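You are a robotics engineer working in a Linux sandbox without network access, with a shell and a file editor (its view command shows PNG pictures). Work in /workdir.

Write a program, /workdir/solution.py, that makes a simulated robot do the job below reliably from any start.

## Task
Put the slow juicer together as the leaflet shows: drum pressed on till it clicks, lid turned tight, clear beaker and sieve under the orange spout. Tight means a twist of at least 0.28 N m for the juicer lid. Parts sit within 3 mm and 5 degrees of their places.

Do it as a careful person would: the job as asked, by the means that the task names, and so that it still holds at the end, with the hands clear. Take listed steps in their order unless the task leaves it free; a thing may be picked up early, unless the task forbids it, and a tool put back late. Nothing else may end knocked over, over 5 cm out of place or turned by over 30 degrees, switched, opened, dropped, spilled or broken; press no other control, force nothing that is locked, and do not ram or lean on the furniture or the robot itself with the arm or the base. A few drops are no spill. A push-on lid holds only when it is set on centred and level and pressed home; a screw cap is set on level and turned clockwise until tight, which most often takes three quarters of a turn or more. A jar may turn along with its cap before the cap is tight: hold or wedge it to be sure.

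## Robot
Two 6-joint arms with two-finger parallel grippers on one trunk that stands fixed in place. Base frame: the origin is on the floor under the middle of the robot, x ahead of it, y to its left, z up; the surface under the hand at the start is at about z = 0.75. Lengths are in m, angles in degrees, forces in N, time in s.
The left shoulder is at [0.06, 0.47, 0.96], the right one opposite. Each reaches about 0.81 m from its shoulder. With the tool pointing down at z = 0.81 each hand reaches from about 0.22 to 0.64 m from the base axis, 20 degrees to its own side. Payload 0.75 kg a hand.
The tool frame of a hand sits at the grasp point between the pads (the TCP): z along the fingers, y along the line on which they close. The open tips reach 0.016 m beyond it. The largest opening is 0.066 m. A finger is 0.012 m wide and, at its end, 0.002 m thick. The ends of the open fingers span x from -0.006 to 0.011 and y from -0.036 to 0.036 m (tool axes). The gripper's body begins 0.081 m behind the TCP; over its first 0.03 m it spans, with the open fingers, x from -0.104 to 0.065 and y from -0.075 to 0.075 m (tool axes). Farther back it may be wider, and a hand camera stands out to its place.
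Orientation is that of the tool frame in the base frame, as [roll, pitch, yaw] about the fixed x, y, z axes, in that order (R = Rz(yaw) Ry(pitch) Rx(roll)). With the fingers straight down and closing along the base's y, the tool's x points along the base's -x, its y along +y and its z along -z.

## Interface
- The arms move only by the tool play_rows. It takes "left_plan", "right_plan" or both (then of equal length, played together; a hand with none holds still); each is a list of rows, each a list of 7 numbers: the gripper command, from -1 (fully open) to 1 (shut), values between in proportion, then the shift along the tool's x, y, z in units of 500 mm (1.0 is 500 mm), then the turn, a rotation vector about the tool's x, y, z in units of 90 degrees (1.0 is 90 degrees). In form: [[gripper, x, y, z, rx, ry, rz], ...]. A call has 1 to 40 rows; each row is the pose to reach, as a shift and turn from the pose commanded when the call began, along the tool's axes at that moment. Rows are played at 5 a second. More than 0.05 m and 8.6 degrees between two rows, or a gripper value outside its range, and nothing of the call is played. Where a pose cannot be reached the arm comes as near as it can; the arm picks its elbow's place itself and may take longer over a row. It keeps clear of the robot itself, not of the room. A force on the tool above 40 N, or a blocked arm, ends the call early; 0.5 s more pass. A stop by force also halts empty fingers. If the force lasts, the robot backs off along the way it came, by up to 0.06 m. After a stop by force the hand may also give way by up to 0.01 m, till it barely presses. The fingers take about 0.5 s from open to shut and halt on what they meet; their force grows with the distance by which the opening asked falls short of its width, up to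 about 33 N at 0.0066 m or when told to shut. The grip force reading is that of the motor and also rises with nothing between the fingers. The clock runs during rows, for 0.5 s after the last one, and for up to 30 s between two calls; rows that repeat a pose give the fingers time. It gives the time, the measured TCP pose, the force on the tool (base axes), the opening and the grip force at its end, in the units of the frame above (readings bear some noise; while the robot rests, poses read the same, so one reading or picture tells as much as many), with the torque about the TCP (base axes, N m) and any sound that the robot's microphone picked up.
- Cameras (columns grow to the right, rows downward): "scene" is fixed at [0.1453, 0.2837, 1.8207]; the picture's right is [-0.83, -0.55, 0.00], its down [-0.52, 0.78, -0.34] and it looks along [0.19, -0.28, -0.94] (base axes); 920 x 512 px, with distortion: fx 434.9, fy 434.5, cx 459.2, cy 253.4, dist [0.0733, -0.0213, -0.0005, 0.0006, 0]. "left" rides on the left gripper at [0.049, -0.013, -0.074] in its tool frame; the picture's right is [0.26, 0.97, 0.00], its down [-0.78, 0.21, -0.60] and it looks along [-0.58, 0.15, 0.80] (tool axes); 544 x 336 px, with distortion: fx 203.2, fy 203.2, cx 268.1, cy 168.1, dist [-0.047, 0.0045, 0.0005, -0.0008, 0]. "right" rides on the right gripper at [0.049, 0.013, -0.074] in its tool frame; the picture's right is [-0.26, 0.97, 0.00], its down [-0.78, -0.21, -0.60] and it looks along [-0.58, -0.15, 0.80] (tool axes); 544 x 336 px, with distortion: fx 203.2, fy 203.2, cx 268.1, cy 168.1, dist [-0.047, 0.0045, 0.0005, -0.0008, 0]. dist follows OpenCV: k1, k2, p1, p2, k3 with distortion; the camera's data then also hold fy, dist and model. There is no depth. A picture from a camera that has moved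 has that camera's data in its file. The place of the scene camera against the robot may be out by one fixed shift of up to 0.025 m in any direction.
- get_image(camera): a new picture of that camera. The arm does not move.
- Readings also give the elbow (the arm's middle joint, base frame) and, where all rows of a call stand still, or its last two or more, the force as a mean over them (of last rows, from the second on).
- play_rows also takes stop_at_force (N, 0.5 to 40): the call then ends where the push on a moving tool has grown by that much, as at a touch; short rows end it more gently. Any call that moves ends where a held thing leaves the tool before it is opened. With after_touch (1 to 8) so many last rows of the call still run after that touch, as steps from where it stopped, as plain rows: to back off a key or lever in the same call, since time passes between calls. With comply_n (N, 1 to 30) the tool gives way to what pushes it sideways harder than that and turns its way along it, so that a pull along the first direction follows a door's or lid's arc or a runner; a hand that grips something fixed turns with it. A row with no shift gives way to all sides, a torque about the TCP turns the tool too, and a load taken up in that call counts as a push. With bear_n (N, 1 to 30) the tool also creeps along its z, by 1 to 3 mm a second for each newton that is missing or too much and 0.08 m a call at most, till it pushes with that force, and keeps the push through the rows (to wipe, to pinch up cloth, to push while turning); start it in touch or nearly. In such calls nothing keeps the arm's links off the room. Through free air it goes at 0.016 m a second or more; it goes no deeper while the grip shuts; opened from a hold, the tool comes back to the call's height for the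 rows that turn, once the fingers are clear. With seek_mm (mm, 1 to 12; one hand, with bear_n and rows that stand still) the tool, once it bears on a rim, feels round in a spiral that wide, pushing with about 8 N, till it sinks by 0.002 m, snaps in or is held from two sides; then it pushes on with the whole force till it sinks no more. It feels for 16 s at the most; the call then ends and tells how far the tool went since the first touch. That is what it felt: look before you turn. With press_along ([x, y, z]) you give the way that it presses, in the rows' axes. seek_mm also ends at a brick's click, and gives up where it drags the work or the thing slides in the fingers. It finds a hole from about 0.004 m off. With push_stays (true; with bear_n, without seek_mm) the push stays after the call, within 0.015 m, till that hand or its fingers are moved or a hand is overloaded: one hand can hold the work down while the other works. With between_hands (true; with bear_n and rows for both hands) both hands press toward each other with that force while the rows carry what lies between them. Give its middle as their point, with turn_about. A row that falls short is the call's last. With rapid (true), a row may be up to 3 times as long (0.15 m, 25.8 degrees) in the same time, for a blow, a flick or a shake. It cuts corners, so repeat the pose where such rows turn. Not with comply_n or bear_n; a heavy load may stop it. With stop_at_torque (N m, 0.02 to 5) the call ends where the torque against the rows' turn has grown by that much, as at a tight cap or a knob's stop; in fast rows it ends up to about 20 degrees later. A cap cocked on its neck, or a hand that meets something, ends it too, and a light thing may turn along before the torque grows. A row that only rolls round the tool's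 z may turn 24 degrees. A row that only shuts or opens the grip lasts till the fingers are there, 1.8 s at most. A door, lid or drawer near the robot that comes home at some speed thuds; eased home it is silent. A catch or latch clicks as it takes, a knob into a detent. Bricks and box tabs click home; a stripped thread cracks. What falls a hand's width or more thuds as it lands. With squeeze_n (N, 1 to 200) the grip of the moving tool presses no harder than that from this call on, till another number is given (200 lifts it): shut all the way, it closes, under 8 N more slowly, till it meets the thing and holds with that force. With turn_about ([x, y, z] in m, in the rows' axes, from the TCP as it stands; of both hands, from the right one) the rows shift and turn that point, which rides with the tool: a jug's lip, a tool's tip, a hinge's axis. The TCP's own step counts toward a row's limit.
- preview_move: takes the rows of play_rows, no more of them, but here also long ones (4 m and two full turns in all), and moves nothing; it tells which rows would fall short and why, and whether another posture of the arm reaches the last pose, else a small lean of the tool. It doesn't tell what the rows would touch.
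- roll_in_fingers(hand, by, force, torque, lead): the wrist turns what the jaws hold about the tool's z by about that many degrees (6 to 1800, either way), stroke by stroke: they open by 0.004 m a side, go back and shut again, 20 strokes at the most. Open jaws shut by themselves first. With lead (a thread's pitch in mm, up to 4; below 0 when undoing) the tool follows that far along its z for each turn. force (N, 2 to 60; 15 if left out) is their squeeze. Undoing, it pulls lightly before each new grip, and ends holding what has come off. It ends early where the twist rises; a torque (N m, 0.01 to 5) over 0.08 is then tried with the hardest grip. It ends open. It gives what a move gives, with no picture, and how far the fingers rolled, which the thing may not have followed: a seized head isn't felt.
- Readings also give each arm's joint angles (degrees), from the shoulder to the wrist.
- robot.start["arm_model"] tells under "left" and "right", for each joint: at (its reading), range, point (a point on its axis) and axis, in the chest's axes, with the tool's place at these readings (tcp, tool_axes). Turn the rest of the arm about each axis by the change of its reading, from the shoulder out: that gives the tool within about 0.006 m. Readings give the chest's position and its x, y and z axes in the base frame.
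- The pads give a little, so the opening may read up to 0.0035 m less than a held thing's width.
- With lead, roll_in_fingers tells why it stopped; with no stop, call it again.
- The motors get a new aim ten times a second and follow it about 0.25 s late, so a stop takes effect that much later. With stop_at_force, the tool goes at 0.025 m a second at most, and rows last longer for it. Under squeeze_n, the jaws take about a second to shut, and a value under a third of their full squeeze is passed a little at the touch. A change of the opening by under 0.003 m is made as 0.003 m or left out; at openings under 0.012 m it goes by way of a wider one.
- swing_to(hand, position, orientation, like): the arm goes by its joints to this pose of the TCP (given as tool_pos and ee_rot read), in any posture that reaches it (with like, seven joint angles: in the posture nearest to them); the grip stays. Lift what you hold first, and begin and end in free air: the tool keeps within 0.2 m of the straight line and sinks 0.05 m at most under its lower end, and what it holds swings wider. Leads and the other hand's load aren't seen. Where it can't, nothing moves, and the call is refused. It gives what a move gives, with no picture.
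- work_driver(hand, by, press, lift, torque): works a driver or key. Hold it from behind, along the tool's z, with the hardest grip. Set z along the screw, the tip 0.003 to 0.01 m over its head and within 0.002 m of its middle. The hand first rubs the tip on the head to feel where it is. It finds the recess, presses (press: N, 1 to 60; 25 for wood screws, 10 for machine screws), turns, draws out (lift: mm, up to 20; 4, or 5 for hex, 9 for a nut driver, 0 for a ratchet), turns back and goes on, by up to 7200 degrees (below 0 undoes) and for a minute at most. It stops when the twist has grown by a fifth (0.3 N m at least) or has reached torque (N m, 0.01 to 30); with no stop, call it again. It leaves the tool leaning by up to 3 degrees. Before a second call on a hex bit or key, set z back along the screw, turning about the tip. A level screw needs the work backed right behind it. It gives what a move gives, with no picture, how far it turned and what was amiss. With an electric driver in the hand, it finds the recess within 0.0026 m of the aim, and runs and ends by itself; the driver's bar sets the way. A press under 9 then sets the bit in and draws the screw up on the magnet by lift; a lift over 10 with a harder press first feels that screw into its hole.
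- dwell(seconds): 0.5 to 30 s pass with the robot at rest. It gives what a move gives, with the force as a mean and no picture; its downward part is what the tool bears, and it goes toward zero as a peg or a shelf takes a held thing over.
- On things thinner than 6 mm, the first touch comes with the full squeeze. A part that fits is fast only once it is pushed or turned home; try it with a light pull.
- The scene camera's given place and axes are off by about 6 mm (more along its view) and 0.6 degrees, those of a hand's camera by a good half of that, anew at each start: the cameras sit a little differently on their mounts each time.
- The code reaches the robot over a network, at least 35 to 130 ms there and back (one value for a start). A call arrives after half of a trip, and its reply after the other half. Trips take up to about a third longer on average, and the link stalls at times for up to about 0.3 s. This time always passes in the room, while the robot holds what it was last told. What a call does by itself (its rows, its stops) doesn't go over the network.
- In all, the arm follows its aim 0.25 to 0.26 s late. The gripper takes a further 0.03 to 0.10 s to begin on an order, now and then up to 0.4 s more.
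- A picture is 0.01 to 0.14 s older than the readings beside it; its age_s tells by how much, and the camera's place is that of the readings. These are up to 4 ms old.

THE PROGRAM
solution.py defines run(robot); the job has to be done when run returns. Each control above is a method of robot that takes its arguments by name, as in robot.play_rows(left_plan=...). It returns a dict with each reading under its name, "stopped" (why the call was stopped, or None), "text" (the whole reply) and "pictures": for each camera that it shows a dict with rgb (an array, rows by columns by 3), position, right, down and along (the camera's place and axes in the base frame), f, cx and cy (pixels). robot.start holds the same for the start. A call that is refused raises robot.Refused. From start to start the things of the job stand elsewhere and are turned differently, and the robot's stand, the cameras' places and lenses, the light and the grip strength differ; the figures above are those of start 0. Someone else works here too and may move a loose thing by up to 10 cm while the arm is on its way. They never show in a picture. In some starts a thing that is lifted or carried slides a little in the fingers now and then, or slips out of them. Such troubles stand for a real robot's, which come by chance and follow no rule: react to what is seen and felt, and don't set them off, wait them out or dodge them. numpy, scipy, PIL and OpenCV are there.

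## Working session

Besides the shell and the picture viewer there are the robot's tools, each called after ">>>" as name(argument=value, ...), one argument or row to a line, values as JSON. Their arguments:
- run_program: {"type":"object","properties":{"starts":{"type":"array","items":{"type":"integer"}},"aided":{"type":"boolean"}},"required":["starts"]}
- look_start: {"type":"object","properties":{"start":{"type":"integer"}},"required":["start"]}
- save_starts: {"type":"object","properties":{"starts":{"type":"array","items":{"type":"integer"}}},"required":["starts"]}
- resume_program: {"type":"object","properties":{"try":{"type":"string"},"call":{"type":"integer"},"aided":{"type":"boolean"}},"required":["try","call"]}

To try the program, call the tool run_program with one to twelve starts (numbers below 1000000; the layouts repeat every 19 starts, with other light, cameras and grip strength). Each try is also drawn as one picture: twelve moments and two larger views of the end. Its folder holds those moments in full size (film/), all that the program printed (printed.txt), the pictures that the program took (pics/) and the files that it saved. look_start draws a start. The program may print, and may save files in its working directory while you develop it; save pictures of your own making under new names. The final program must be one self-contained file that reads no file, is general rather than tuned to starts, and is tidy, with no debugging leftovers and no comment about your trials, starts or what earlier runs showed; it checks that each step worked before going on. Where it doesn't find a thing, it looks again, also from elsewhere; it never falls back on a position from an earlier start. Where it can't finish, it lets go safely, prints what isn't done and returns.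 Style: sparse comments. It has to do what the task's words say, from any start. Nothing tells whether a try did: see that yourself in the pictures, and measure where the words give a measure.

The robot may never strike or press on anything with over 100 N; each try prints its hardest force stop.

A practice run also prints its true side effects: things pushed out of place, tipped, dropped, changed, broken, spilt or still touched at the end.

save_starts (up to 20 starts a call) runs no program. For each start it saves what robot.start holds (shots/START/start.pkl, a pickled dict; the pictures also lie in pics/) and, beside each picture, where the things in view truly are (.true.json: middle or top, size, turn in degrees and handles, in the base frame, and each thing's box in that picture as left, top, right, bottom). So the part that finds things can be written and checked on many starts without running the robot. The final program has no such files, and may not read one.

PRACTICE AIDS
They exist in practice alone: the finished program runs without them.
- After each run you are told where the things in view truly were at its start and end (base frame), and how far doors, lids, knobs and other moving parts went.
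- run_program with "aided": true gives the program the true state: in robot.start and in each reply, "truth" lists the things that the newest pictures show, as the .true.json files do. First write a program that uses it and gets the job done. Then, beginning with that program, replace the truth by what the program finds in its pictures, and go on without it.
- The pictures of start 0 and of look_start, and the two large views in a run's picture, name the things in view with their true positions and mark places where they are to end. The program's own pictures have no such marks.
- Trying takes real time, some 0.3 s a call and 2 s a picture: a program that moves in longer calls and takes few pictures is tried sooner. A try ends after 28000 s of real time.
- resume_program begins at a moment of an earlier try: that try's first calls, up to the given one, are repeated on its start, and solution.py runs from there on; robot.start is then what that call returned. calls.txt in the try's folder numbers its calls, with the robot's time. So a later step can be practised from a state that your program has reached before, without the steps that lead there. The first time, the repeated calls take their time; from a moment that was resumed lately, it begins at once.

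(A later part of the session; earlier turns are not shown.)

View /workdir/view/a.png

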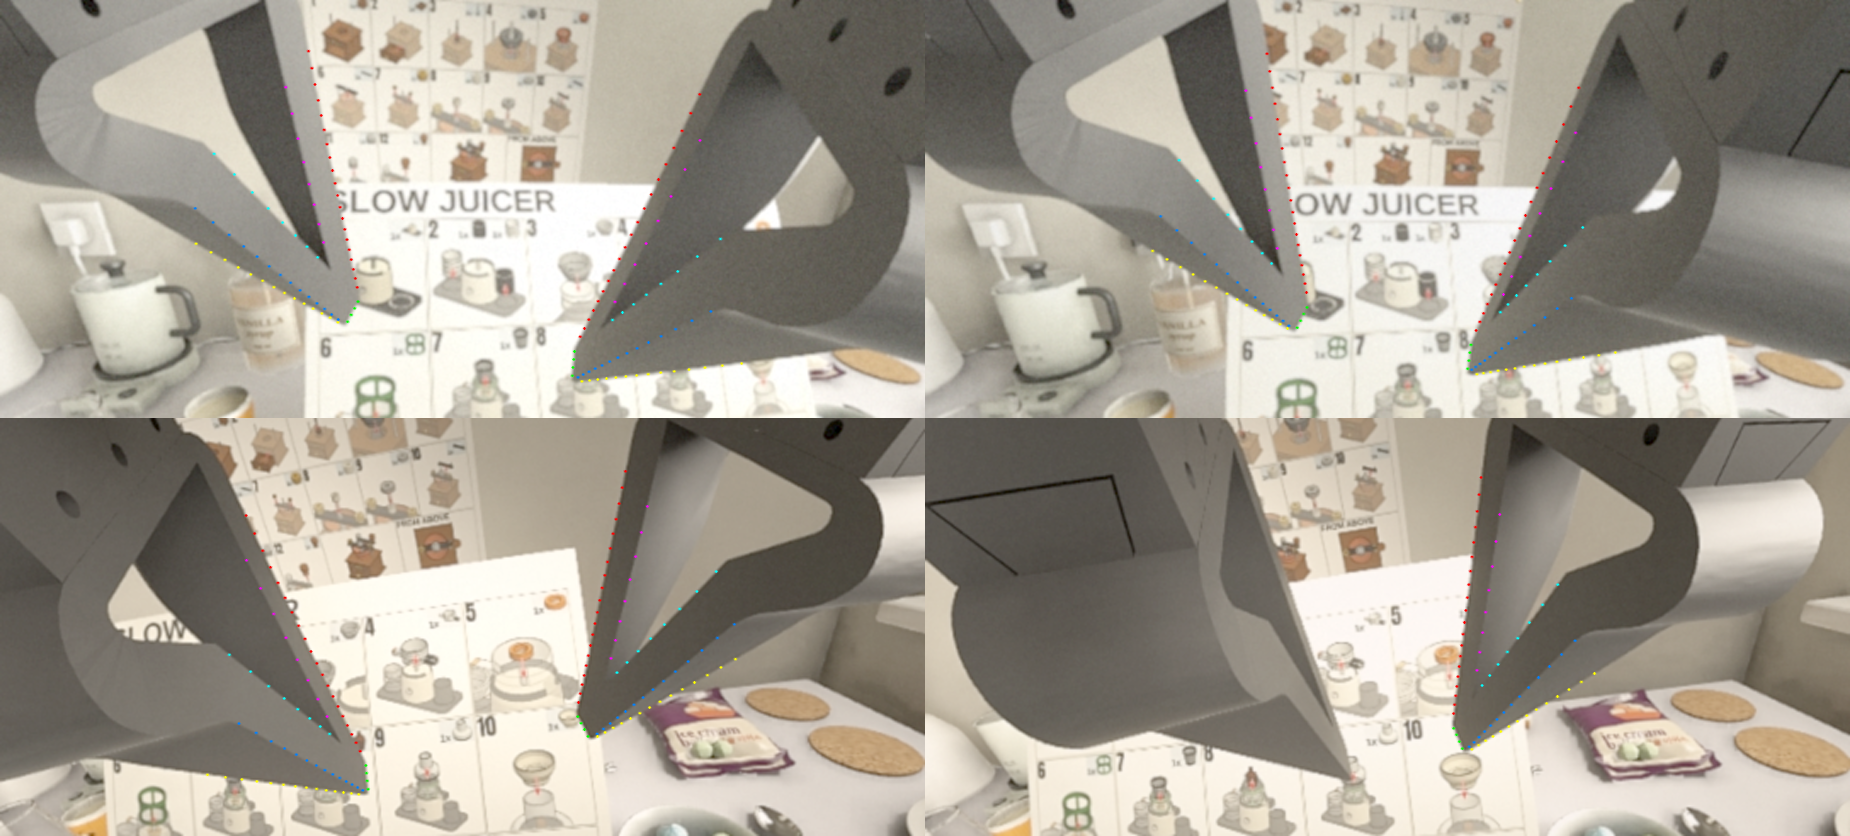

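```bash
cd /workdir && ls -la . tools runs view && cat tools/base.py
```

```text
.:
total 44
drwxr-xr-x  8 agent agent 4096 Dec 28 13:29 .
drwxr-xr-x 22 root  root  4096 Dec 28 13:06 ..
drwxr-xr-x  2 agent agent 4096 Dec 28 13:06 pics
drwxr-xr-x  7 agent agent 4096 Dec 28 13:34 runs
drwxr-xr-x 21 agent agent 4096 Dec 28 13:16 shots
-rw-r--r--  1 agent agent 6734 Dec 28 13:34 solution.py
drwxr-xr-x  3 agent agent 4096 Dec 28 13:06 start0
drwxr-xr-x  2 agent agent 4096 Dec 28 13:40 tools
drwxr-xr-x  2 agent agent 4096 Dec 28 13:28 view

runs:
total 28
drwxr-xr-x 7 agent agent 4096 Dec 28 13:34 .
drwxr-xr-x 8 agent agent 4096 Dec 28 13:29 ..
drwxr-xr-x 4 agent agent 4096 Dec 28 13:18 002_start0
drwxr-xr-x 4 agent agent 4096 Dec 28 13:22 003_start8
drwxr-xr-x 4 agent agent 4096 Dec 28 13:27 004_start8
drwxr-xr-x 4 agent agent 4096 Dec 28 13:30 005_start11
drwxr-xr-x 4 agent agent 4096 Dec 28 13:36 006_start8

tools:
total 64
drwxr-xr-x 2 agent agent 4096 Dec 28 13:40 .
drwxr-xr-x 8 agent agent 4096 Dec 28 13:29 ..
-rw-r--r-- 1 agent agent 5227 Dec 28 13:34 base.py
-rw-r--r-- 1 agent agent 3128 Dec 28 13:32 cal0.py
-rw-r--r-- 1 agent agent 2861 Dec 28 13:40 dev.py
-rw-r--r-- 1 agent agent 1212 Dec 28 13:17 e1.py
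-rw-r--r-- 1 agent agent 1211 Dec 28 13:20 e2.py
-rw-r--r-- 1 agent agent 1832 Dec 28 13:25 e3.py
-rw-r--r-- 1 agent agent  640 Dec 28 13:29 e4.py
-rw-r--r-- 1 agent agent 1507 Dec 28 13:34 e5.py
-rw-r--r-- 1 agent agent  440 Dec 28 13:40 fing.npy
-rw-r--r-- 1 agent agent 1440 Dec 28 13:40 fing.py
-rw-r--r-- 1 agent agent 1010 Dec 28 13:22 mont.py
-rw-r--r-- 1 agent agent 6662 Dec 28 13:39 vis.py

view:
total 21096
drwxr-xr-x 2 agent agent    4096 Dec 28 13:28 .
drwxr-xr-x 8 agent agent    4096 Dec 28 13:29 ..
-rw-r--r-- 1 agent agent 1933443 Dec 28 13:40 a.png
-rw-r--r-- 1 agent agent 3804965 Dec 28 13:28 b.png
-rw-r--r-- 1 agent agent 2638612 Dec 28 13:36 m.png
-rw-r--r-- 1 agent agent 4444520 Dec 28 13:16 m0.png
-rw-r--r-- 1 agent agent 4474955 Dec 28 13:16 m1.png
-rw-r--r-- 1 agent agent 4284335 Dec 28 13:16 m2.png
import numpy as np, cv2, pickle, json
from scipy.spatial.transform import Rotation as Rot
np.set_printoptions(precision=4, suppress=True, linewidth=200)
DOWN = np.diag([-1.0, 1.0, -1.0])
def rpy(a): return Rot.from_euler('xyz', a, degrees=True).as_matrix()
def Rz(d): return Rot.from_euler('z', d, degrees=True).as_matrix()
def Ry(d): return Rot.from_euler('y', d, degrees=True).as_matrix()
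def Rx(d): return Rot.from_euler('x', d, degrees=True).as_matrix()
def rv(R): return Rot.from_matrix(R).as_rotvec(degrees=True)
LOG = []; PICS = []
class Arm:
    def __init__(s, robot, side):
        s.r, s.side = robot, side
        s.last = robot.start
        s.p, s.R = s.meas()
        s.g = -1.0
    def meas(s):
        return np.array(s.last[s.side + '_tool_pos']), rpy(s.last[s.side + '_ee_rot'])
    def rows(s, p, R, step=0.04, ang=8.0, g=None, hold=0, n=None):
        g = s.g if g is None else g
        d = s.R.T @ (np.array(p) - s.p); w = rv(s.R.T @ R)
        n = n or max(1, int(np.ceil(max(np.linalg.norm(d) / step, np.linalg.norm(w) / ang))))
        rows = [[g, *(d * k / n / 0.5), *(w * k / n / 90)] for k in range(1, n + 1)]
        rows += [rows[-1]] * hold
        return [[float(x) for x in r] for r in rows]
    def go(s, p, R=None, step=0.04, ang=8.0, g=None, hold=0, n=None, say=True, **kw):
        R = s.R if R is None else R
        rows = s.rows(p, R, step, ang, g, hold, n)
        s.last = s.r.play_rows(**{s.side + '_plan': rows}, **kw)
        s.p, s.R = np.array(p, float), R
        if 'now the measured' in s.last['text']: s.p, s.R = s.meas()
        if 'out of reach' in s.last['text']: print('OUT OF REACH', [l for l in s.last['text'].split('\n') if 'reach' in l]); s.p, s.R = s.meas()
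        if g is not None: s.g = g
        if say: s.say()
        LOG.append(dict(side=s.side, p=s.p, R=s.R, rep={k: v for k, v in s.last.items() if k != 'pictures'}))
        return s.last
    def pic(s, tag='', cam=None):
        r = s.r.get_image(camera=cam or s.side)
        PICS.append(dict(tag=tag, cam=cam or s.side, rep=r))
        return r
    def say(s, tag=''):
        p, R = s.meas(); l = s.last; h = s.side
        print(tag, h, 't', l['time_s'], 'cmd', s.p, 'err', ((p - s.p) * 1000).round(1), 'rot', rv(R @ s.R.T).round(1), 'F', l[h + '_contact_force'], 'T', l[h + '_torque'], 'w', l[h + '_width'], l[h + '_grip_force'], 'stop', l['stopped'], list(l.get('pictures', {})))
def truth(rep, name):
    for t in rep['truth'] if isinstance(rep['truth'], list) else rep['truth']['things']:
        if t['name'] == name: return t
def cam_pose(side, pos, along, roll=0):
    """tool pose that puts the hand camera at pos looking along; picture's right kept near base +y"""
    sg = -1 if side == 'left' else 1
    c = np.array([0.049, sg * 0.013, -0.074])
    r = np.array([-sg * 0.26, 0.97, 0]); a = np.array([-0.58, -sg * 0.15, 0.80])
    r /= np.linalg.norm(r); a -= r * (a @ r); a /= np.linalg.norm(a)
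    C = np.c_[r, np.cross(a, r), a]
    a = np.array(along, float); a /= np.linalg.norm(a)
    r = np.array([0, 1.0, 0]); r -= a * (a @ r); r /= np.linalg.norm(r)
    W = np.c_[r, np.cross(a, r), a] @ Rz(roll)
    R = W @ C.T
    return np.array(pos) - R @ c, R
SH = {'left': np.array([0.06, 0.47, 0.96]), 'right': np.array([0.06, -0.47, 0.96])}
L1, L2, L3, OFF = 0.3058, 0.3, 0.1997, 11.23
def fk(side, q):
    sg = -1 if side == 'left' else 1
    A = Rz(sg * q[0]); e = SH[side] + A @ Ry(q[1] + OFF) @ [0, 0, L1]
    B = A @ Ry(q[1] + q[3]); w = e + B @ [0, 0, L2]
    R = B @ Rz(sg * q[4]) @ Ry(q[5]) @ Rz(sg * q[6])
    return w + R[:, 2] * L3, R
def ik(side, p, R, flip=False):
    sg = -1 if side == 'left' else 1
    w = np.array(p) - R[:, 2] * L3 - SH[side]; d = np.linalg.norm(w)
    if d > L1 + L2 - 1e-4: return None
    h = np.degrees(np.arctan2(w[1], w[0])); a = np.degrees(np.arctan2(np.hypot(w[0], w[1]), w[2]))
    u = a - np.degrees(np.arccos((L1**2 + d * d - L2**2) / (2 * L1 * d))); f = a + np.degrees(np.arccos((L2**2 + d * d - L1**2) / (2 * L2 * d)))
    M = (Rz(h) @ Ry(f)).T @ R
    e = Rot.from_matrix(M).as_euler('ZYZ', degrees=True)
    if flip: e = np.array([(e[0] + 360) % 360 - 180, -e[1], (e[2] + 360) % 360 - 180])
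    return np.array([sg * h, u - OFF, 0, f - u + OFF, sg * e[0], e[1], sg * e[2]])
def tool(heading, tilt, roll=0):
    """tool z leans from straight down by tilt toward heading"""
    return Rz(heading) @ Ry(180 - tilt) @ Rz(roll)
def head(side, p): return np.degrees(np.arctan2(p[1] - SH[side][1], p[0] - SH[side][0]))

def dump():
    pickle.dump(LOG, open('log.pkl', 'wb')); pickle.dump(PICS, open('pics.pkl', 'wb'))
def settle(a, p, R=None, n=3, **kw):
    R = a.R if R is None else R
    a.go(p, R, hold=1, say=False, **kw)
    for _ in range(n):
        m, _R = a.meas()
        if np.linalg.norm(m - p) < .0015: break
        a.go(a.p + (p - m), R, hold=1, say=False)
    a.say('settled %s' % ((a.meas()[0] - p) * 1000).round(1))
def tr(rep, name):
    t = truth(rep, name)
    return None if t is None else (t['centre'], t['yaw'], t['tilt'])
I6=[0,1,3,4,5,6]
def q7(d): return np.array([d[0],d[1],0,d[2],d[3],d[4],d[5]],float)
def goq(a,q,**kw):
    p,R=fk(a.side,q); return a.go(p,R,say=False,**kw)
def qm(a): return ik(a.side,*a.meas())
```

```bash
cd /workdir && cat tools/vis.py && cat tools/dev.py && cat tools/fing.py && cat tools/cal0.py && cat tools/mont.py
```

```text
import numpy as np, cv2
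from scipy.spatial import ConvexHull
from scipy.spatial.transform import Rotation

def pose(p=(0, 0, 0), R=np.eye(3)):
    T = np.eye(4); T[:3, :3], T[:3, 3] = R, p
    return T
def apply(T, X): return np.asarray(X) @ T[:3, :3].T + T[:3, 3]
def inv(T): return pose(-T[:3, :3].T @ T[:3, 3], T[:3, :3].T)
def nudge(T, d): return pose(T[:3, 3] + d[:3], Rotation.from_rotvec(d[3:]).as_matrix() @ T[:3, :3])
def gap(A, B): return np.r_[A[:3, 3] - B[:3, 3], Rotation.from_matrix(A[:3, :3] @ B[:3, :3].T).as_rotvec()]
STEP, DARK, ORANGE = 0, 1, 2

class Shape:
    def __init__(s, rings=(), lines=(), walls=(), solids=(), blocks=(), spacing=2.0):
        P, T, K, G = [], [], [], []
        for g, ring in enumerate(rings):
            r, z, kind, y, a0, a1 = (*ring, *(STEP, 0, 0, 360)[len(ring) - 2:])
            n = max(6, int(round(r) * np.radians(a1 - a0) / spacing)) if 0 else 72 if a1 - a0 > 200 else 30
            a = np.radians(a0 + (a1 - a0) * (np.arange(n) + .5) / n)
            P.append(np.c_[r * np.cos(a), y + r * np.sin(a), 0 * a + z]); T.append(np.c_[-np.sin(a), np.cos(a), 0 * a]); K += [kind] * n; G += [g] * n
        for g, line in enumerate(lines):
            a, b, n = np.array(line[0], float), np.array(line[1], float), line[2]
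            P.append(a + (b - a) * ((np.arange(n) + .5) / n)[:, None]); T.append(np.tile((b - a) / np.linalg.norm(b - a), (n, 1))); K += [STEP] * n; G += [100 + g] * n
        s.P, s.T, s.K, s.G = np.vstack(P) / 1000, np.vstack(T), np.array(K), np.array(G)
        W = []
        for g, (r0, z0, r1, z1, n) in enumerate(walls):
            L = np.hypot(r1 - r0, z1 - z0)
            W += [((r0 + (r1 - r0) * t) / 1000, (z0 + (z1 - z0) * t) / 1000, (r1 - r0) / L, (z1 - z0) / L, 200 + g) for t in (np.arange(n) + .5) / n]
        s.W = np.array(W).reshape(-1, 5)
        s.cones = np.array([(*a, *b) for line in solids for a, b in zip(line, line[1:])], float).reshape(-1, 4) / 1000
        s.cones[:, 3] += 1e-6 * (s.cones[:, 3] == s.cones[:, 1])
        s.blocks = [ConvexHull(np.array(b) / 1000).equations for b in blocks]
    def edges(s, eye):
        r, z, tr, tz, g = s.W.T
        c = (tz * r - tr * (z - eye[2])) / (tz * np.hypot(*eye[:2]))
        ok = abs(c) < 0.97
        P, T, K, G = [s.P], [s.T], [s.K], [s.G]
        for sg in (1, -1):
            a = np.arctan2(eye[1], eye[0]) + sg * np.arccos(np.clip(c, -1, 1))
            P.append(np.c_[r * np.cos(a), r * np.sin(a), z]); T.append(sg * np.c_[tr * np.cos(a), tr * np.sin(a), tz]); K.append(np.where(ok, STEP, -1)); G.append(g.astype(int))
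        return np.vstack(P), np.vstack(T), np.concatenate(K), np.concatenate(G)
    def hides(s, eye, X):
        D = X - eye; end = 1 - 0.0012 / np.linalg.norm(D, axis=1); hit = np.zeros(len(X), bool)
        if len(s.cones):
            r0, z0, r1, z1 = s.cones.T[:, :, None]; k = (r1 - r0) / (z1 - z0); re = r0 - 0.0002 + k * (eye[2] - z0); rd = k * D[:, 2]
            a = (D[:, :2] ** 2).sum(1) - rd ** 2; b = D[:, :2] @ eye[:2] - re * rd; c = eye[:2] @ eye[:2] - re ** 2
            q = b * b - a * c; root = np.sqrt(np.maximum(q, 0))
            for t in ((-b - root) / a, (-b + root) / a):
                z = eye[2] + t * D[:, 2]
                hit |= ((q > 0) & (t > 0) & (t < end) & ((z - z0) * (z - z1) < 0)).any(0)
        for E in s.blocks:
            o = E[:, :3] @ eye + E[:, 3]; d = D @ E[:, :3].T + 1e-12; t = -o / d
            hit |= np.where(d < 0, t, 0).max(1) < np.minimum(np.where(d > 0, t, 1).min(1), end)
        return hit

class View:
    def __init__(s, pic):
        s.rgb = np.asarray(pic['rgb']); x = cv2.GaussianBlur(s.rgb.astype(np.float32), (0, 0), 0.6)
        s.img = x @ np.array([[.33, .7, -.35], [.45, -.7, -.35], [.22, 0, .7]], np.float32)
        s.f, s.c, s.dist = np.array([pic['f'], pic.get('fy', pic['f'])]), np.array([pic['cx'], pic['cy']]), pic.get('dist', np.zeros(5))
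        s.size = np.array(s.rgb.shape[1::-1])
        s.told = pose(pic['position'], Rotation.from_matrix(np.c_[pic['right'], pic['down'], pic['along']]).as_matrix()); s.T = s.told
    def pixels(s, x):
        ab = x[..., :2] / np.maximum(x[..., 2:], 1e-3); r = np.minimum((ab ** 2).sum(-1, keepdims=True), 4); k1, k2, p1, p2 = s.dist[:4]
        return s.c + s.f * (ab * (1 + k1 * r + k2 * r * r + 2 * ab @ [[p2], [p1]]) + r * [p2, p1])
    def project(s, X): return s.pixels(apply(inv(s.T), X))
    def inside(s, uv, m=3): return ((uv > m) & (uv < s.size - 1 - m)).all(-1)
    def marks(s, uv, n, kind, reach):
        """edge candidates along each normal: offsets and strengths"""
        o = np.arange(-reach - 2, reach + 2.1, .5); t = n[:, ::-1] * [1, -1]; prof = 0
        for side in (-1.2, 0, 1.2):
            m = (uv[:, None] + side * t[:, None] + o[:, None] * n[:, None]).astype(np.float32)
            prof = prof + cv2.remap(s.img, m, None, cv2.INTER_LINEAR, borderMode=cv2.BORDER_REPLICATE) / 3
        level = 25 + (prof[:, :-6, 0] + prof[:, 6:, 0]) / 2
        e = np.linalg.norm(prof[:, 4:-2] - prof[:, 2:-4], axis=2)
        line = (prof[:, :-6] + prof[:, 6:]) / 2 - prof[:, 3:-3]
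        e = np.where(kind[:, None] == DARK, line[..., 0], np.where(kind[:, None] == ORANGE, line @ [0.15, -1, .6], e))
        a, b, c = e[:, :-2], e[:, 1:-1], e[:, 2:]
        peak = (b > a) & (b >= c) & (b > 0)
        at = o[4:-4] + .25 * (a - c) / np.minimum(a - 2 * b + c, -1e-6)
        w = (b / level[:, 1:-1] ** .7) ** 2; w = np.where(peak, w / (w + .13 ** 2), 0)
        best = np.argsort(-w, axis=1)[:, :max(3, int(reach * .8))]
        return np.take_along_axis(np.clip(at, -99, 99), best, 1), np.take_along_axis(w, best, 1)

def samples(view, shape, T, scene, thin=True):
    """visible model edge points: index, world point, pixel, normal, kind"""
    eye = view.T[:3, 3]
    P, D, K, G = shape.edges(apply(inv(T), eye)); X = apply(T, P)
    uv = view.project(X); d = view.project(X + 1e-4 * D @ T[:3, :3].T) - uv
    ok = (K >= 0) & view.inside(uv) & ((X - eye) @ view.T[:3, 2] > .02)
    for other, To in scene:
        i = np.flatnonzero(ok)
        if len(i): ok[i] = ~other.hides(apply(inv(To), eye), apply(inv(To), X[i]))
    i = np.flatnonzero(ok)
    if thin and len(i):
        i = i[np.unique(np.c_[G[i], np.floor(uv[i] / 3)], axis=0, return_index=True)[1]]
    n = d[i, ::-1] * [1, -1]
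    return i, X[i], uv[i], n / np.linalg.norm(n, axis=1, keepdims=True), K[i], G[i]

def lever(view, X, n, about):
    """pixels along the normal for each unit of a twist about a point"""
    uv = view.project(X)
    g = np.stack([((view.project(X + 1e-5 * e) - uv) * n).sum(1) for e in np.eye(3)], 1) / 1e-5
    return np.c_[g, np.cross(X - about, g)]
import sys; sys.path.insert(0,'/workdir/tools')
from base import *
from vis import *
from mont import mont
from scipy.optimize import least_squares
def mount(side):
    sg=-1 if side=='left' else 1
    return pose([.0486,sg*.0129,-.075],Rotation.from_euler('ZXZ',[-90+sg*14.84,36.645,180],degrees=True).as_matrix())
def load(run):
    out=[]
    for p in pickle.load(open(f'/workdir/runs/{run}/pics.pkl','rb')):
        v=View(p['rep']['pictures'][p['cam']]); v.side=p['cam']; v.tag=p['tag']; v.truth=p['rep'].get('truth'); v.width=p.get('width',.0659); v.extra=p
        if v.side!='scene':
            T=v.told@inv(mount(v.side)); v.q=ik(v.side,T[:3,3],T[:3,:3])
        out.append(v)
    return out
def draw(view,items,scene,sc=3,box=None,gamma=.7,marks=None,dots=True):
    im=(255*(view.rgb[:,:,::-1]/255.)**gamma).astype(np.uint8); H,W=im.shape[:2]
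    pts=[samples(view,sh,T,scene,thin=False) for sh,T in items]
    if box is None: box=(0,0,W,H)
    elif isinstance(box,int):
        uv=pts[0][2]; c=(uv.min(0)+uv.max(0))/2 if len(uv) else np.array([W/2,H/2]); x0=int(np.clip(c[0]-box/2,0,W-box)); y0=int(np.clip(c[1]-box/2,0,H-box)); box=(x0,y0,x0+box,y0+box)
    im=cv2.resize(im[box[1]:box[3],box[0]:box[2]],None,fx=sc,fy=sc,interpolation=cv2.INTER_CUBIC)
    cols=[(0,0,255),(0,255,255),(255,0,255),(255,255,0),(0,255,0),(255,128,0)]
    if dots:
      for i,X,uv,n,K,G in pts:
        for p,g in zip(uv,G):
            cv2.circle(im,tuple(np.round(((p-box[:2]+.5)*sc-.5)*8).astype(int)),6,cols[g%6],-1,cv2.LINE_AA,3)
    return im if view.side=='scene' else np.ascontiguousarray(im[::-1,::-1])
def pick(at,w,pred,sig):
    s=w*np.exp(-.5*((at-pred[:,None])/sig)**2); k=s.argmax(1); j=np.arange(len(k)); return at[j,k],s[j,k]
def tune(x0,build,sig,prior=None,stages=((6,3),(4,1.5),(3,1),(3,.7)),eps=.02):
    """build(x)->list of (view,camT,shape,T,scene)"""
    x=np.array(x0,float); x0=x.copy() if prior is None else prior
    for reach,sg in stages:
        S=[]
        for v,C,sh,T,scene in build(x):
            v.T=C; i,X,uv,n,K,G=samples(v,sh,T,scene)
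            S.append((i,uv,n,*v.marks(uv,n,K,reach)) if len(i) else None)
        def off(x):
            r=[]
            for s,(v,C,sh,T,scene) in zip(S,build(x)):
                if s is None: continue
                v.T=C; P=sh.edges(apply(inv(T),C[:3,3]))[0][s[0]]; r.append(((v.project(apply(T,P))-s[1])*s[2]).sum(1))
            return np.concatenate(r)
        o=off(x); J=np.stack([(off(x+e*eps)-o)/eps for e in np.eye(len(x))],1)
        at=np.vstack([s[3] for s in S if s]); w=np.vstack([s[4] for s in S if s]); d=np.zeros(len(x))
        for it in range(8):
            a,ww=pick(at,w,J@d,sg); H=(J.T*ww)@J/.5+np.diag(1/sig**2); d=np.linalg.solve(H,(J.T*ww)@a/.5-(x-x0)/sig**2)
        x=x+d
    a,ww=pick(at,w,J@d,sg)
    return x,ww.mean(),np.sqrt(np.diag(np.linalg.inv(H)))
from dev import *
def lines(x):
    V1,V2,V6,Tp,O1,O2,V3,V4,V5=x[:27].reshape(-1,3)
    return [(V1,V2,4),(V1+(V6-V1)*.05,V6,14),(V2+(Tp-V2)*.04,Tp,20),(O1,O2,14),(V3+(V4-V3)*.1,V4+(V3-V4)*.2,8),(V3+(V5-V3)*.1,V5,8)]
def fshape(x,sg): return Shape(lines=[(np.array(a)*[1,sg,1],np.array(b)*[1,sg,1],n) for a,b,n in lines(x)])
X0=np.array([7.3,.5,14.8, -1.1,0,12.5, 19.4,5.7,-40.6, -20,6.5,-50, 7.5,2,14.5, 18,21,-25, 1.8,1.9,-5.5, -16.5,6.9,-57.5, 11.1,5.4,-45.7])
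def mt(side,m): return nudge(mount(side),np.r_[m[:3]/1000,np.radians(m[3:])])
if __name__=='__main__':
    V=load('006_start8')[12:22]
    for v in V: v.width=float(v.tag.split('w')[1])
    V=[v for v in V if v.width>.01]
    def build(x):
        F={sg:fshape(x,sg) for sg in (1,-1)}
        return [(v,mt(v.side,x[27:33] if v.side=='left' else x[33:39]),F[sg],pose([0,sg*v.width/2,0]),[]) for v in V for sg in (1,-1) if not (v.width<.04 and sg*(1 if v.side=='right' else -1)>0)]
    x0=np.r_[X0,-.87,-2.14,.61,0,0,0,.87,2.46,-.61,0,0,0]
    x,sc,sd=tune(x0,build,np.r_[np.ones(27)*1.5,np.tile([2,2,2,.3,.3,.3],2)],stages=((10,5),(6,3),(4,1.5),(3,1),(3,.7)))
    print(x[:27].reshape(-1,3).round(2),x[27:].round(2),sc); np.save('tools/fing.npy',x)
    B=build(x); ims=[]
    for v in (V[0],V[1],V[4],V[6]):
        it=[b for b in B if b[0] is v]; v.T=it[0][1]; ims.append(draw(v,[(b[2],b[3]) for b in it],[],sc=1.7,box=(0,90,544,336),gamma=.55))
    mont(ims,2,'view/a.png')
import sys; sys.path.insert(0,'/workdir/tools')
from base import *
from scipy.optimize import least_squares
P=pickle.load(open('/workdir/runs/004_start8/pics.pkl','rb'))
def camT(side):
    sg=-1 if side=='left' else 1
    c=pickle.load(open('/workdir/shots/0/start.pkl','rb')); p=c['pictures'][side]
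    R=np.array(c['arm_model'][side]['tool_axes']).T
    return p,c
def Tof(c):
    T=np.eye(4); T[:3,:3]=Rot.from_matrix(np.c_[c['right'],c['down'],c['along']]).as_matrix(); T[:3,3]=c['position']; return T
def Tpr(p,R):
    T=np.eye(4); T[:3,:3]=R; T[:3,3]=p; return T
MOUNT={}
for side in ('left','right'):
    Ms=[]
    for s in range(19):
        c=pickle.load(open(f'/workdir/shots/{s}/start.pkl','rb'))
        Ms.append(np.linalg.inv(Tpr(c[side+'_tool_pos'],rpy(c[side+'_ee_rot'])))@Tof(c['pictures'][side]))
    Ms=np.array(Ms); M=Tpr(Ms[:,:3,3].mean(0),Rot.from_matrix(Ms[:,:3,:3]).mean().as_matrix()); MOUNT[side]=M
    if __name__=='__main__': print(side,M[:3,3],Ms[:,:3,3].std(0),Rot.from_matrix(M[:3,:3]).as_euler('ZXZ',degrees=True), np.abs(Rot.from_matrix(M[:3,:3].T@Ms[:,:3,:3]).as_rotvec(degrees=True)).max(0)); print(M)
def proj(c,T,X):
    x=(np.asarray(X)-T[:3,3])@T[:3,:3]; a=x[...,0]/x[...,2]; b=x[...,1]/x[...,2]; r=a*a+b*b; k1,k2,p1,p2,_=c['dist']; g=1+k1*r+k2*r*r
    return np.stack([c['f']*(a*g+2*p1*a*b+p2*(r+2*a*a))+c['cx'],c['fy']*(b*g+p1*(r+2*b*b)+2*p2*a*b)+c['cy']],-1)
def qof(p):
    T=Tof(p['rep']['pictures'][p['cam']])@np.linalg.inv(MOUNT[p['cam']]); return ik(p['cam'],T[:3,3],T[:3,:3])
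W={'clear':(.274,.429,.818),'sieve':(.277,.335,.785),'seal':(.28,.253,.764),'drum':(.388,.383,.804),'cage':(.393,.227,.809),'shaft':(.45,.005,.876),
'strainer':(.401,-.316,.819),'black':(.401,-.41,.818),'auger':(.283,-.2,.823),'cone':(.289,-.292,.788),'pusher':(.289,-.386,.826),'lid':(.395,-.206,.838)}
OBS={'left':[(0,'clear',279,270),(0,'sieve',417,245),(0,'seal',502,226),(0,'drum',323,108),(4,'sieve',814,588),(4,'seal',896,564),(4,'cage',853,466),(5,'sieve',1337,585),(5,'seal',1358,542),(7,'seal',272,928),(7,'shaft',322,738),(13,'cage',813,1248),(14,'cage',1348,1262),(18,'shaft',824,1578),(20,'shaft',1358,1578),(3,'cage',336,400),(3,'sieve',289,593),(16,'shaft',321,1508)],
'right':[(22,'pusher',283,225),(22,'auger',48,231),(22,'cone',170,259),(22,'strainer',229,153),(22,'black',314,148),(23,'pusher',820,236),(23,'black',953,198),(26,'auger',247,520),(26,'cone',277,603),(26,'strainer',434,544),(28,'auger',819,559),(29,'auger',1361,572),(31,'black',280,901),(33,'strainer',1376,921),(34,'strainer',279,1237),(35,'strainer',820,1253),(35,'auger',655,1235),(42,'shaft',817,1573),(44,'shaft',1345,1570),(38,'lid',253,1563)]}
if __name__=='__main__':
  for side,obs in OBS.items():
    def res(d):
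        r=[]
        for k,n,X,Y in obs:
            q=qof(P[k])+np.array([d[0],d[1],0,d[2],d[3],d[4],d[5]]); T=Tpr(*fk(side,q))@MOUNT[side]
            r+=list(proj(P[k]['rep']['pictures'][side],T,W[n])-[543-X%544,335-Y%336])
        return np.r_[r,d*.3]
    s=least_squares(res,np.zeros(6),loss='soft_l1',f_scale=2); print(side,s.x.round(2)); print(s.fun[:-6].reshape(-1,2).round(0).tolist())
import sys,pickle,cv2,numpy as np,glob
def mont(ims,cols,path):
    h=max(i.shape[0] for i in ims); w=max(i.shape[1] for i in ims)
    rows=(len(ims)+cols-1)//cols; M=np.zeros((rows*h,cols*w,3),np.uint8)
    for k,i in enumerate(ims): M[k//cols*h:k//cols*h+i.shape[0],k%cols*w:k%cols*w+i.shape[1]]=i
    cv2.imwrite(path,M)
if __name__=='__main__':
    run=sys.argv[1]; P=pickle.load(open(run+'/pics.pkl','rb')); idx=eval(sys.argv[2]) if len(sys.argv)>2 else range(len(P))
    sc=float(sys.argv[3]) if len(sys.argv)>3 else 1; cols=int(sys.argv[4]) if len(sys.argv)>4 else 3
    ims=[]
    for k in idx:
        p=P[k]; im=np.ascontiguousarray(p['rep']['pictures'][p['cam']]['rgb'][:,:,::-1])
        if p['cam']!='scene' and len(sys.argv)<=5: im=np.ascontiguousarray(im[::-1,::-1])
        im=cv2.resize(im,None,fx=sc,fy=sc,interpolation=cv2.INTER_CUBIC if sc>1 else cv2.INTER_AREA)
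        cv2.putText(im,f"{k} {p['cam']} {p['tag']}",(4,14),0,.5,(0,255,255),1); ims.append(im)
    mont(ims,cols,'view/m.png')
```

```bash
cd /workdir && ls start0/pics shots/8/pics && python3 tools/mont.py runs/004_start8 "[0,1,2,3,4,5,6,7,8,9,10,11]" 1 3 && cp view/m.png view/m0.png && python3 tools/mont.py runs/004_start8 "range(12,24)" 1 3 && cp view/m.png view/m1.png && cat tools/e3.py tools/e4.py tools/e5.py
```

```text
shots/8/pics:
000_left.json
000_left.png
000_left.true.json
000_right.json
000_right.png
000_right.true.json
000_scene.json
000_scene.png
000_scene.true.json

start0/pics:
000_left.json
000_left.png
000_right.json
000_right.png
000_scene.json
000_scene.png
T8={'cage':(0.393,0.227,.785),'clear':(0.274,0.429,.79),'sieve':(0.277,0.335,.775),'seal':(0.28,0.253,.76),'drum':(0.388,0.383,.78),
'strainer':(0.401,-0.316,.79),'black':(0.401,-0.41,.79),'auger':(0.283,-0.2,.79),'cone':(0.289,-0.292,.775),'pusher':(0.289,-0.386,.79),'lid':(0.395,-0.206,.795),'base':(.45,.005,.84),'ringL':(.45,.09,.765),'ringR':(.45,-.08,.765)}
def view(side,c,hd,tilt,z,off=12):
    R=tool(hd,tilt); sg=-1 if side=='left' else 1
    cam=R@np.array([0.049,sg*.013,-.074]); d=R@np.array([-np.sin(np.radians(off)),-sg*.06,np.cos(np.radians(off))])
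    t=(c[2]-(z+cam[2]))/d[2]
    return np.array(c)-d*t-cam,R
def views():
    out={'left':[], 'right':[]}
    for side,names in (('left',['clear','sieve','seal','drum','cage','ringL','base']),('right',['pusher','cone','auger','black','strainer','lid','ringR','base'])):
        for n in names:
            c=T8[n]; h=head(side,c); sg=1 if side=='left' else -1
            z=.852 if side=='left' else .868
            if n in('base','ringL','ringR'): vs=[(h,15,.915),(h,38,.91),(h+25*sg,40,.91)]
            else: vs=[(h,-12,z),(h,22,z),(h+(50 if n in('drum','lid','cage') else -50)*sg,32,z)]
            for hd,tilt,zz in vs:
                p,R=view(side,c,hd,tilt,zz); out[side].append((n,p,R))
    return out
def run(robot):
    A={s:Arm(robot,s) for s in ('left','right')}
    A['right'].go([0.30,-0.35,1.05],DOWN)
    for side,vs in views().items():
        a=A[side]; sg=1 if side=='left' else -1
        a.go([0.30,sg*.3,1.0],DOWN)
        for n,p,R in vs:
            if ik(side,p,R) is None: print('skip',n,p); continue
            if n in('base','ringL','ringR'):
                a.go([*a.p[:2],.93],say=False); a.go([*p[:2],.93],R,say=False)
            a.go(p,R,hold=2); a.pic(n)
        a.go(a.p+[-.05,0,.08]); a.go([0.30,sg*.35,1.05],DOWN)
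    dump()
def run(robot):
    a=Arm(robot,'left'); b=Arm(robot,'right')
    b.go([0.30,-0.35,1.05],DOWN)
    c=np.array([.602,.056,.87]); R=tool(head('left',c),42)
    a.go(c+[-.04,.03,.07],R); settle(a,c+[0,0,.035]); a.pic('above')
    settle(a,c); a.pic('at')
    a.go(a.p,g=1,hold=4); a.pic('shut')
    for k in range(4):
        a.go(a.p+[-.04,0,0],step=.008,hold=2); print(tr(a.pic('drag'),'slow juicer base'))
    a.go(a.p+[0,0,.03],step=.008,hold=2); print(tr(a.pic('lift'),'slow juicer base'))
    a.go(a.p+[0,0,-.03],step=.008,hold=2)
    a.go(a.p,g=-1,hold=3); a.go(a.p+[0,0,.08]); a.go([.3,.35,1.05],DOWN); a.pic('end','scene')
    dump()
def run(robot):
    a=Arm(robot,'left'); b=Arm(robot,'right')
    b.go([0.30,-0.35,1.05],DOWN)
    c=np.array([.42,.06,.93]); R=tool(head('left',c)+10,35)
    a.go(c,R,hold=3); q0=ik('left',c,R); print(q0)
    x=0
    for d in [.15]*10+[-.15]*20+[.15]*12:
        x+=d; goq(a,q0+q7(np.ones(6)*x*np.array([.5,1,1,1,1,1]))); print('S %.2f'%x,(qm(a)-q0)[I6].round(2), a.last['left_contact_force'])
    for k in range(3):
        a.last=robot.dwell(seconds=3); print('dwell',(qm(a)-q0)[I6].round(2), a.last['left_contact_force'])
    for j in range(6):
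        for sg in (1,-1):
            goq(a,q0+q7(np.eye(6)[j]*4*sg),hold=1); goq(a,q0,hold=3); print('H',j,sg,(qm(a)-q0)[I6].round(2)); a.pic('H%d %d'%(j,sg))
    a.go([.36,.13,1.0],DOWN); 
    # fingers over the bright table
    for arm,sg in ((a,1),(b,-1)):
        arm.go([.40,sg*.62,.90],tool(sg*60,-15),hold=2) if 0 else None
    a.go([.30,.12,1.0],DOWN); b.go([.3,-.3,1.0],DOWN)
    for arm,sg in ((a,1),(b,-1)):
        arm.go([.35,sg*.3,1.0],DOWN); arm.go([.50,sg*.12,1.0],tool(-sg*15,32),hold=2)
        for g in (-1,-.5,0,.5,1):
            arm.go(arm.p,g=g,hold=3); arm.pic('g%.1f w%.4f'%(g,arm.last[arm.side+'_width']))
        arm.go([.35,sg*.3,1.0],DOWN,g=-1)
    # each hand seen by the other
    a.go([.36,.06,1.0],tool(-50,35),hold=2)
    for p,R in (([.36,-.06,1.02],tool(70,25)),([.27,-.06,1.04],tool(50,25)),([.33,-.10,1.06],tool(70,45))):
        b.go(p,R,hold=2); b.pic('other'); a.pic('other')
    b.go([.3,-.3,1.05],DOWN)
    dump()
```

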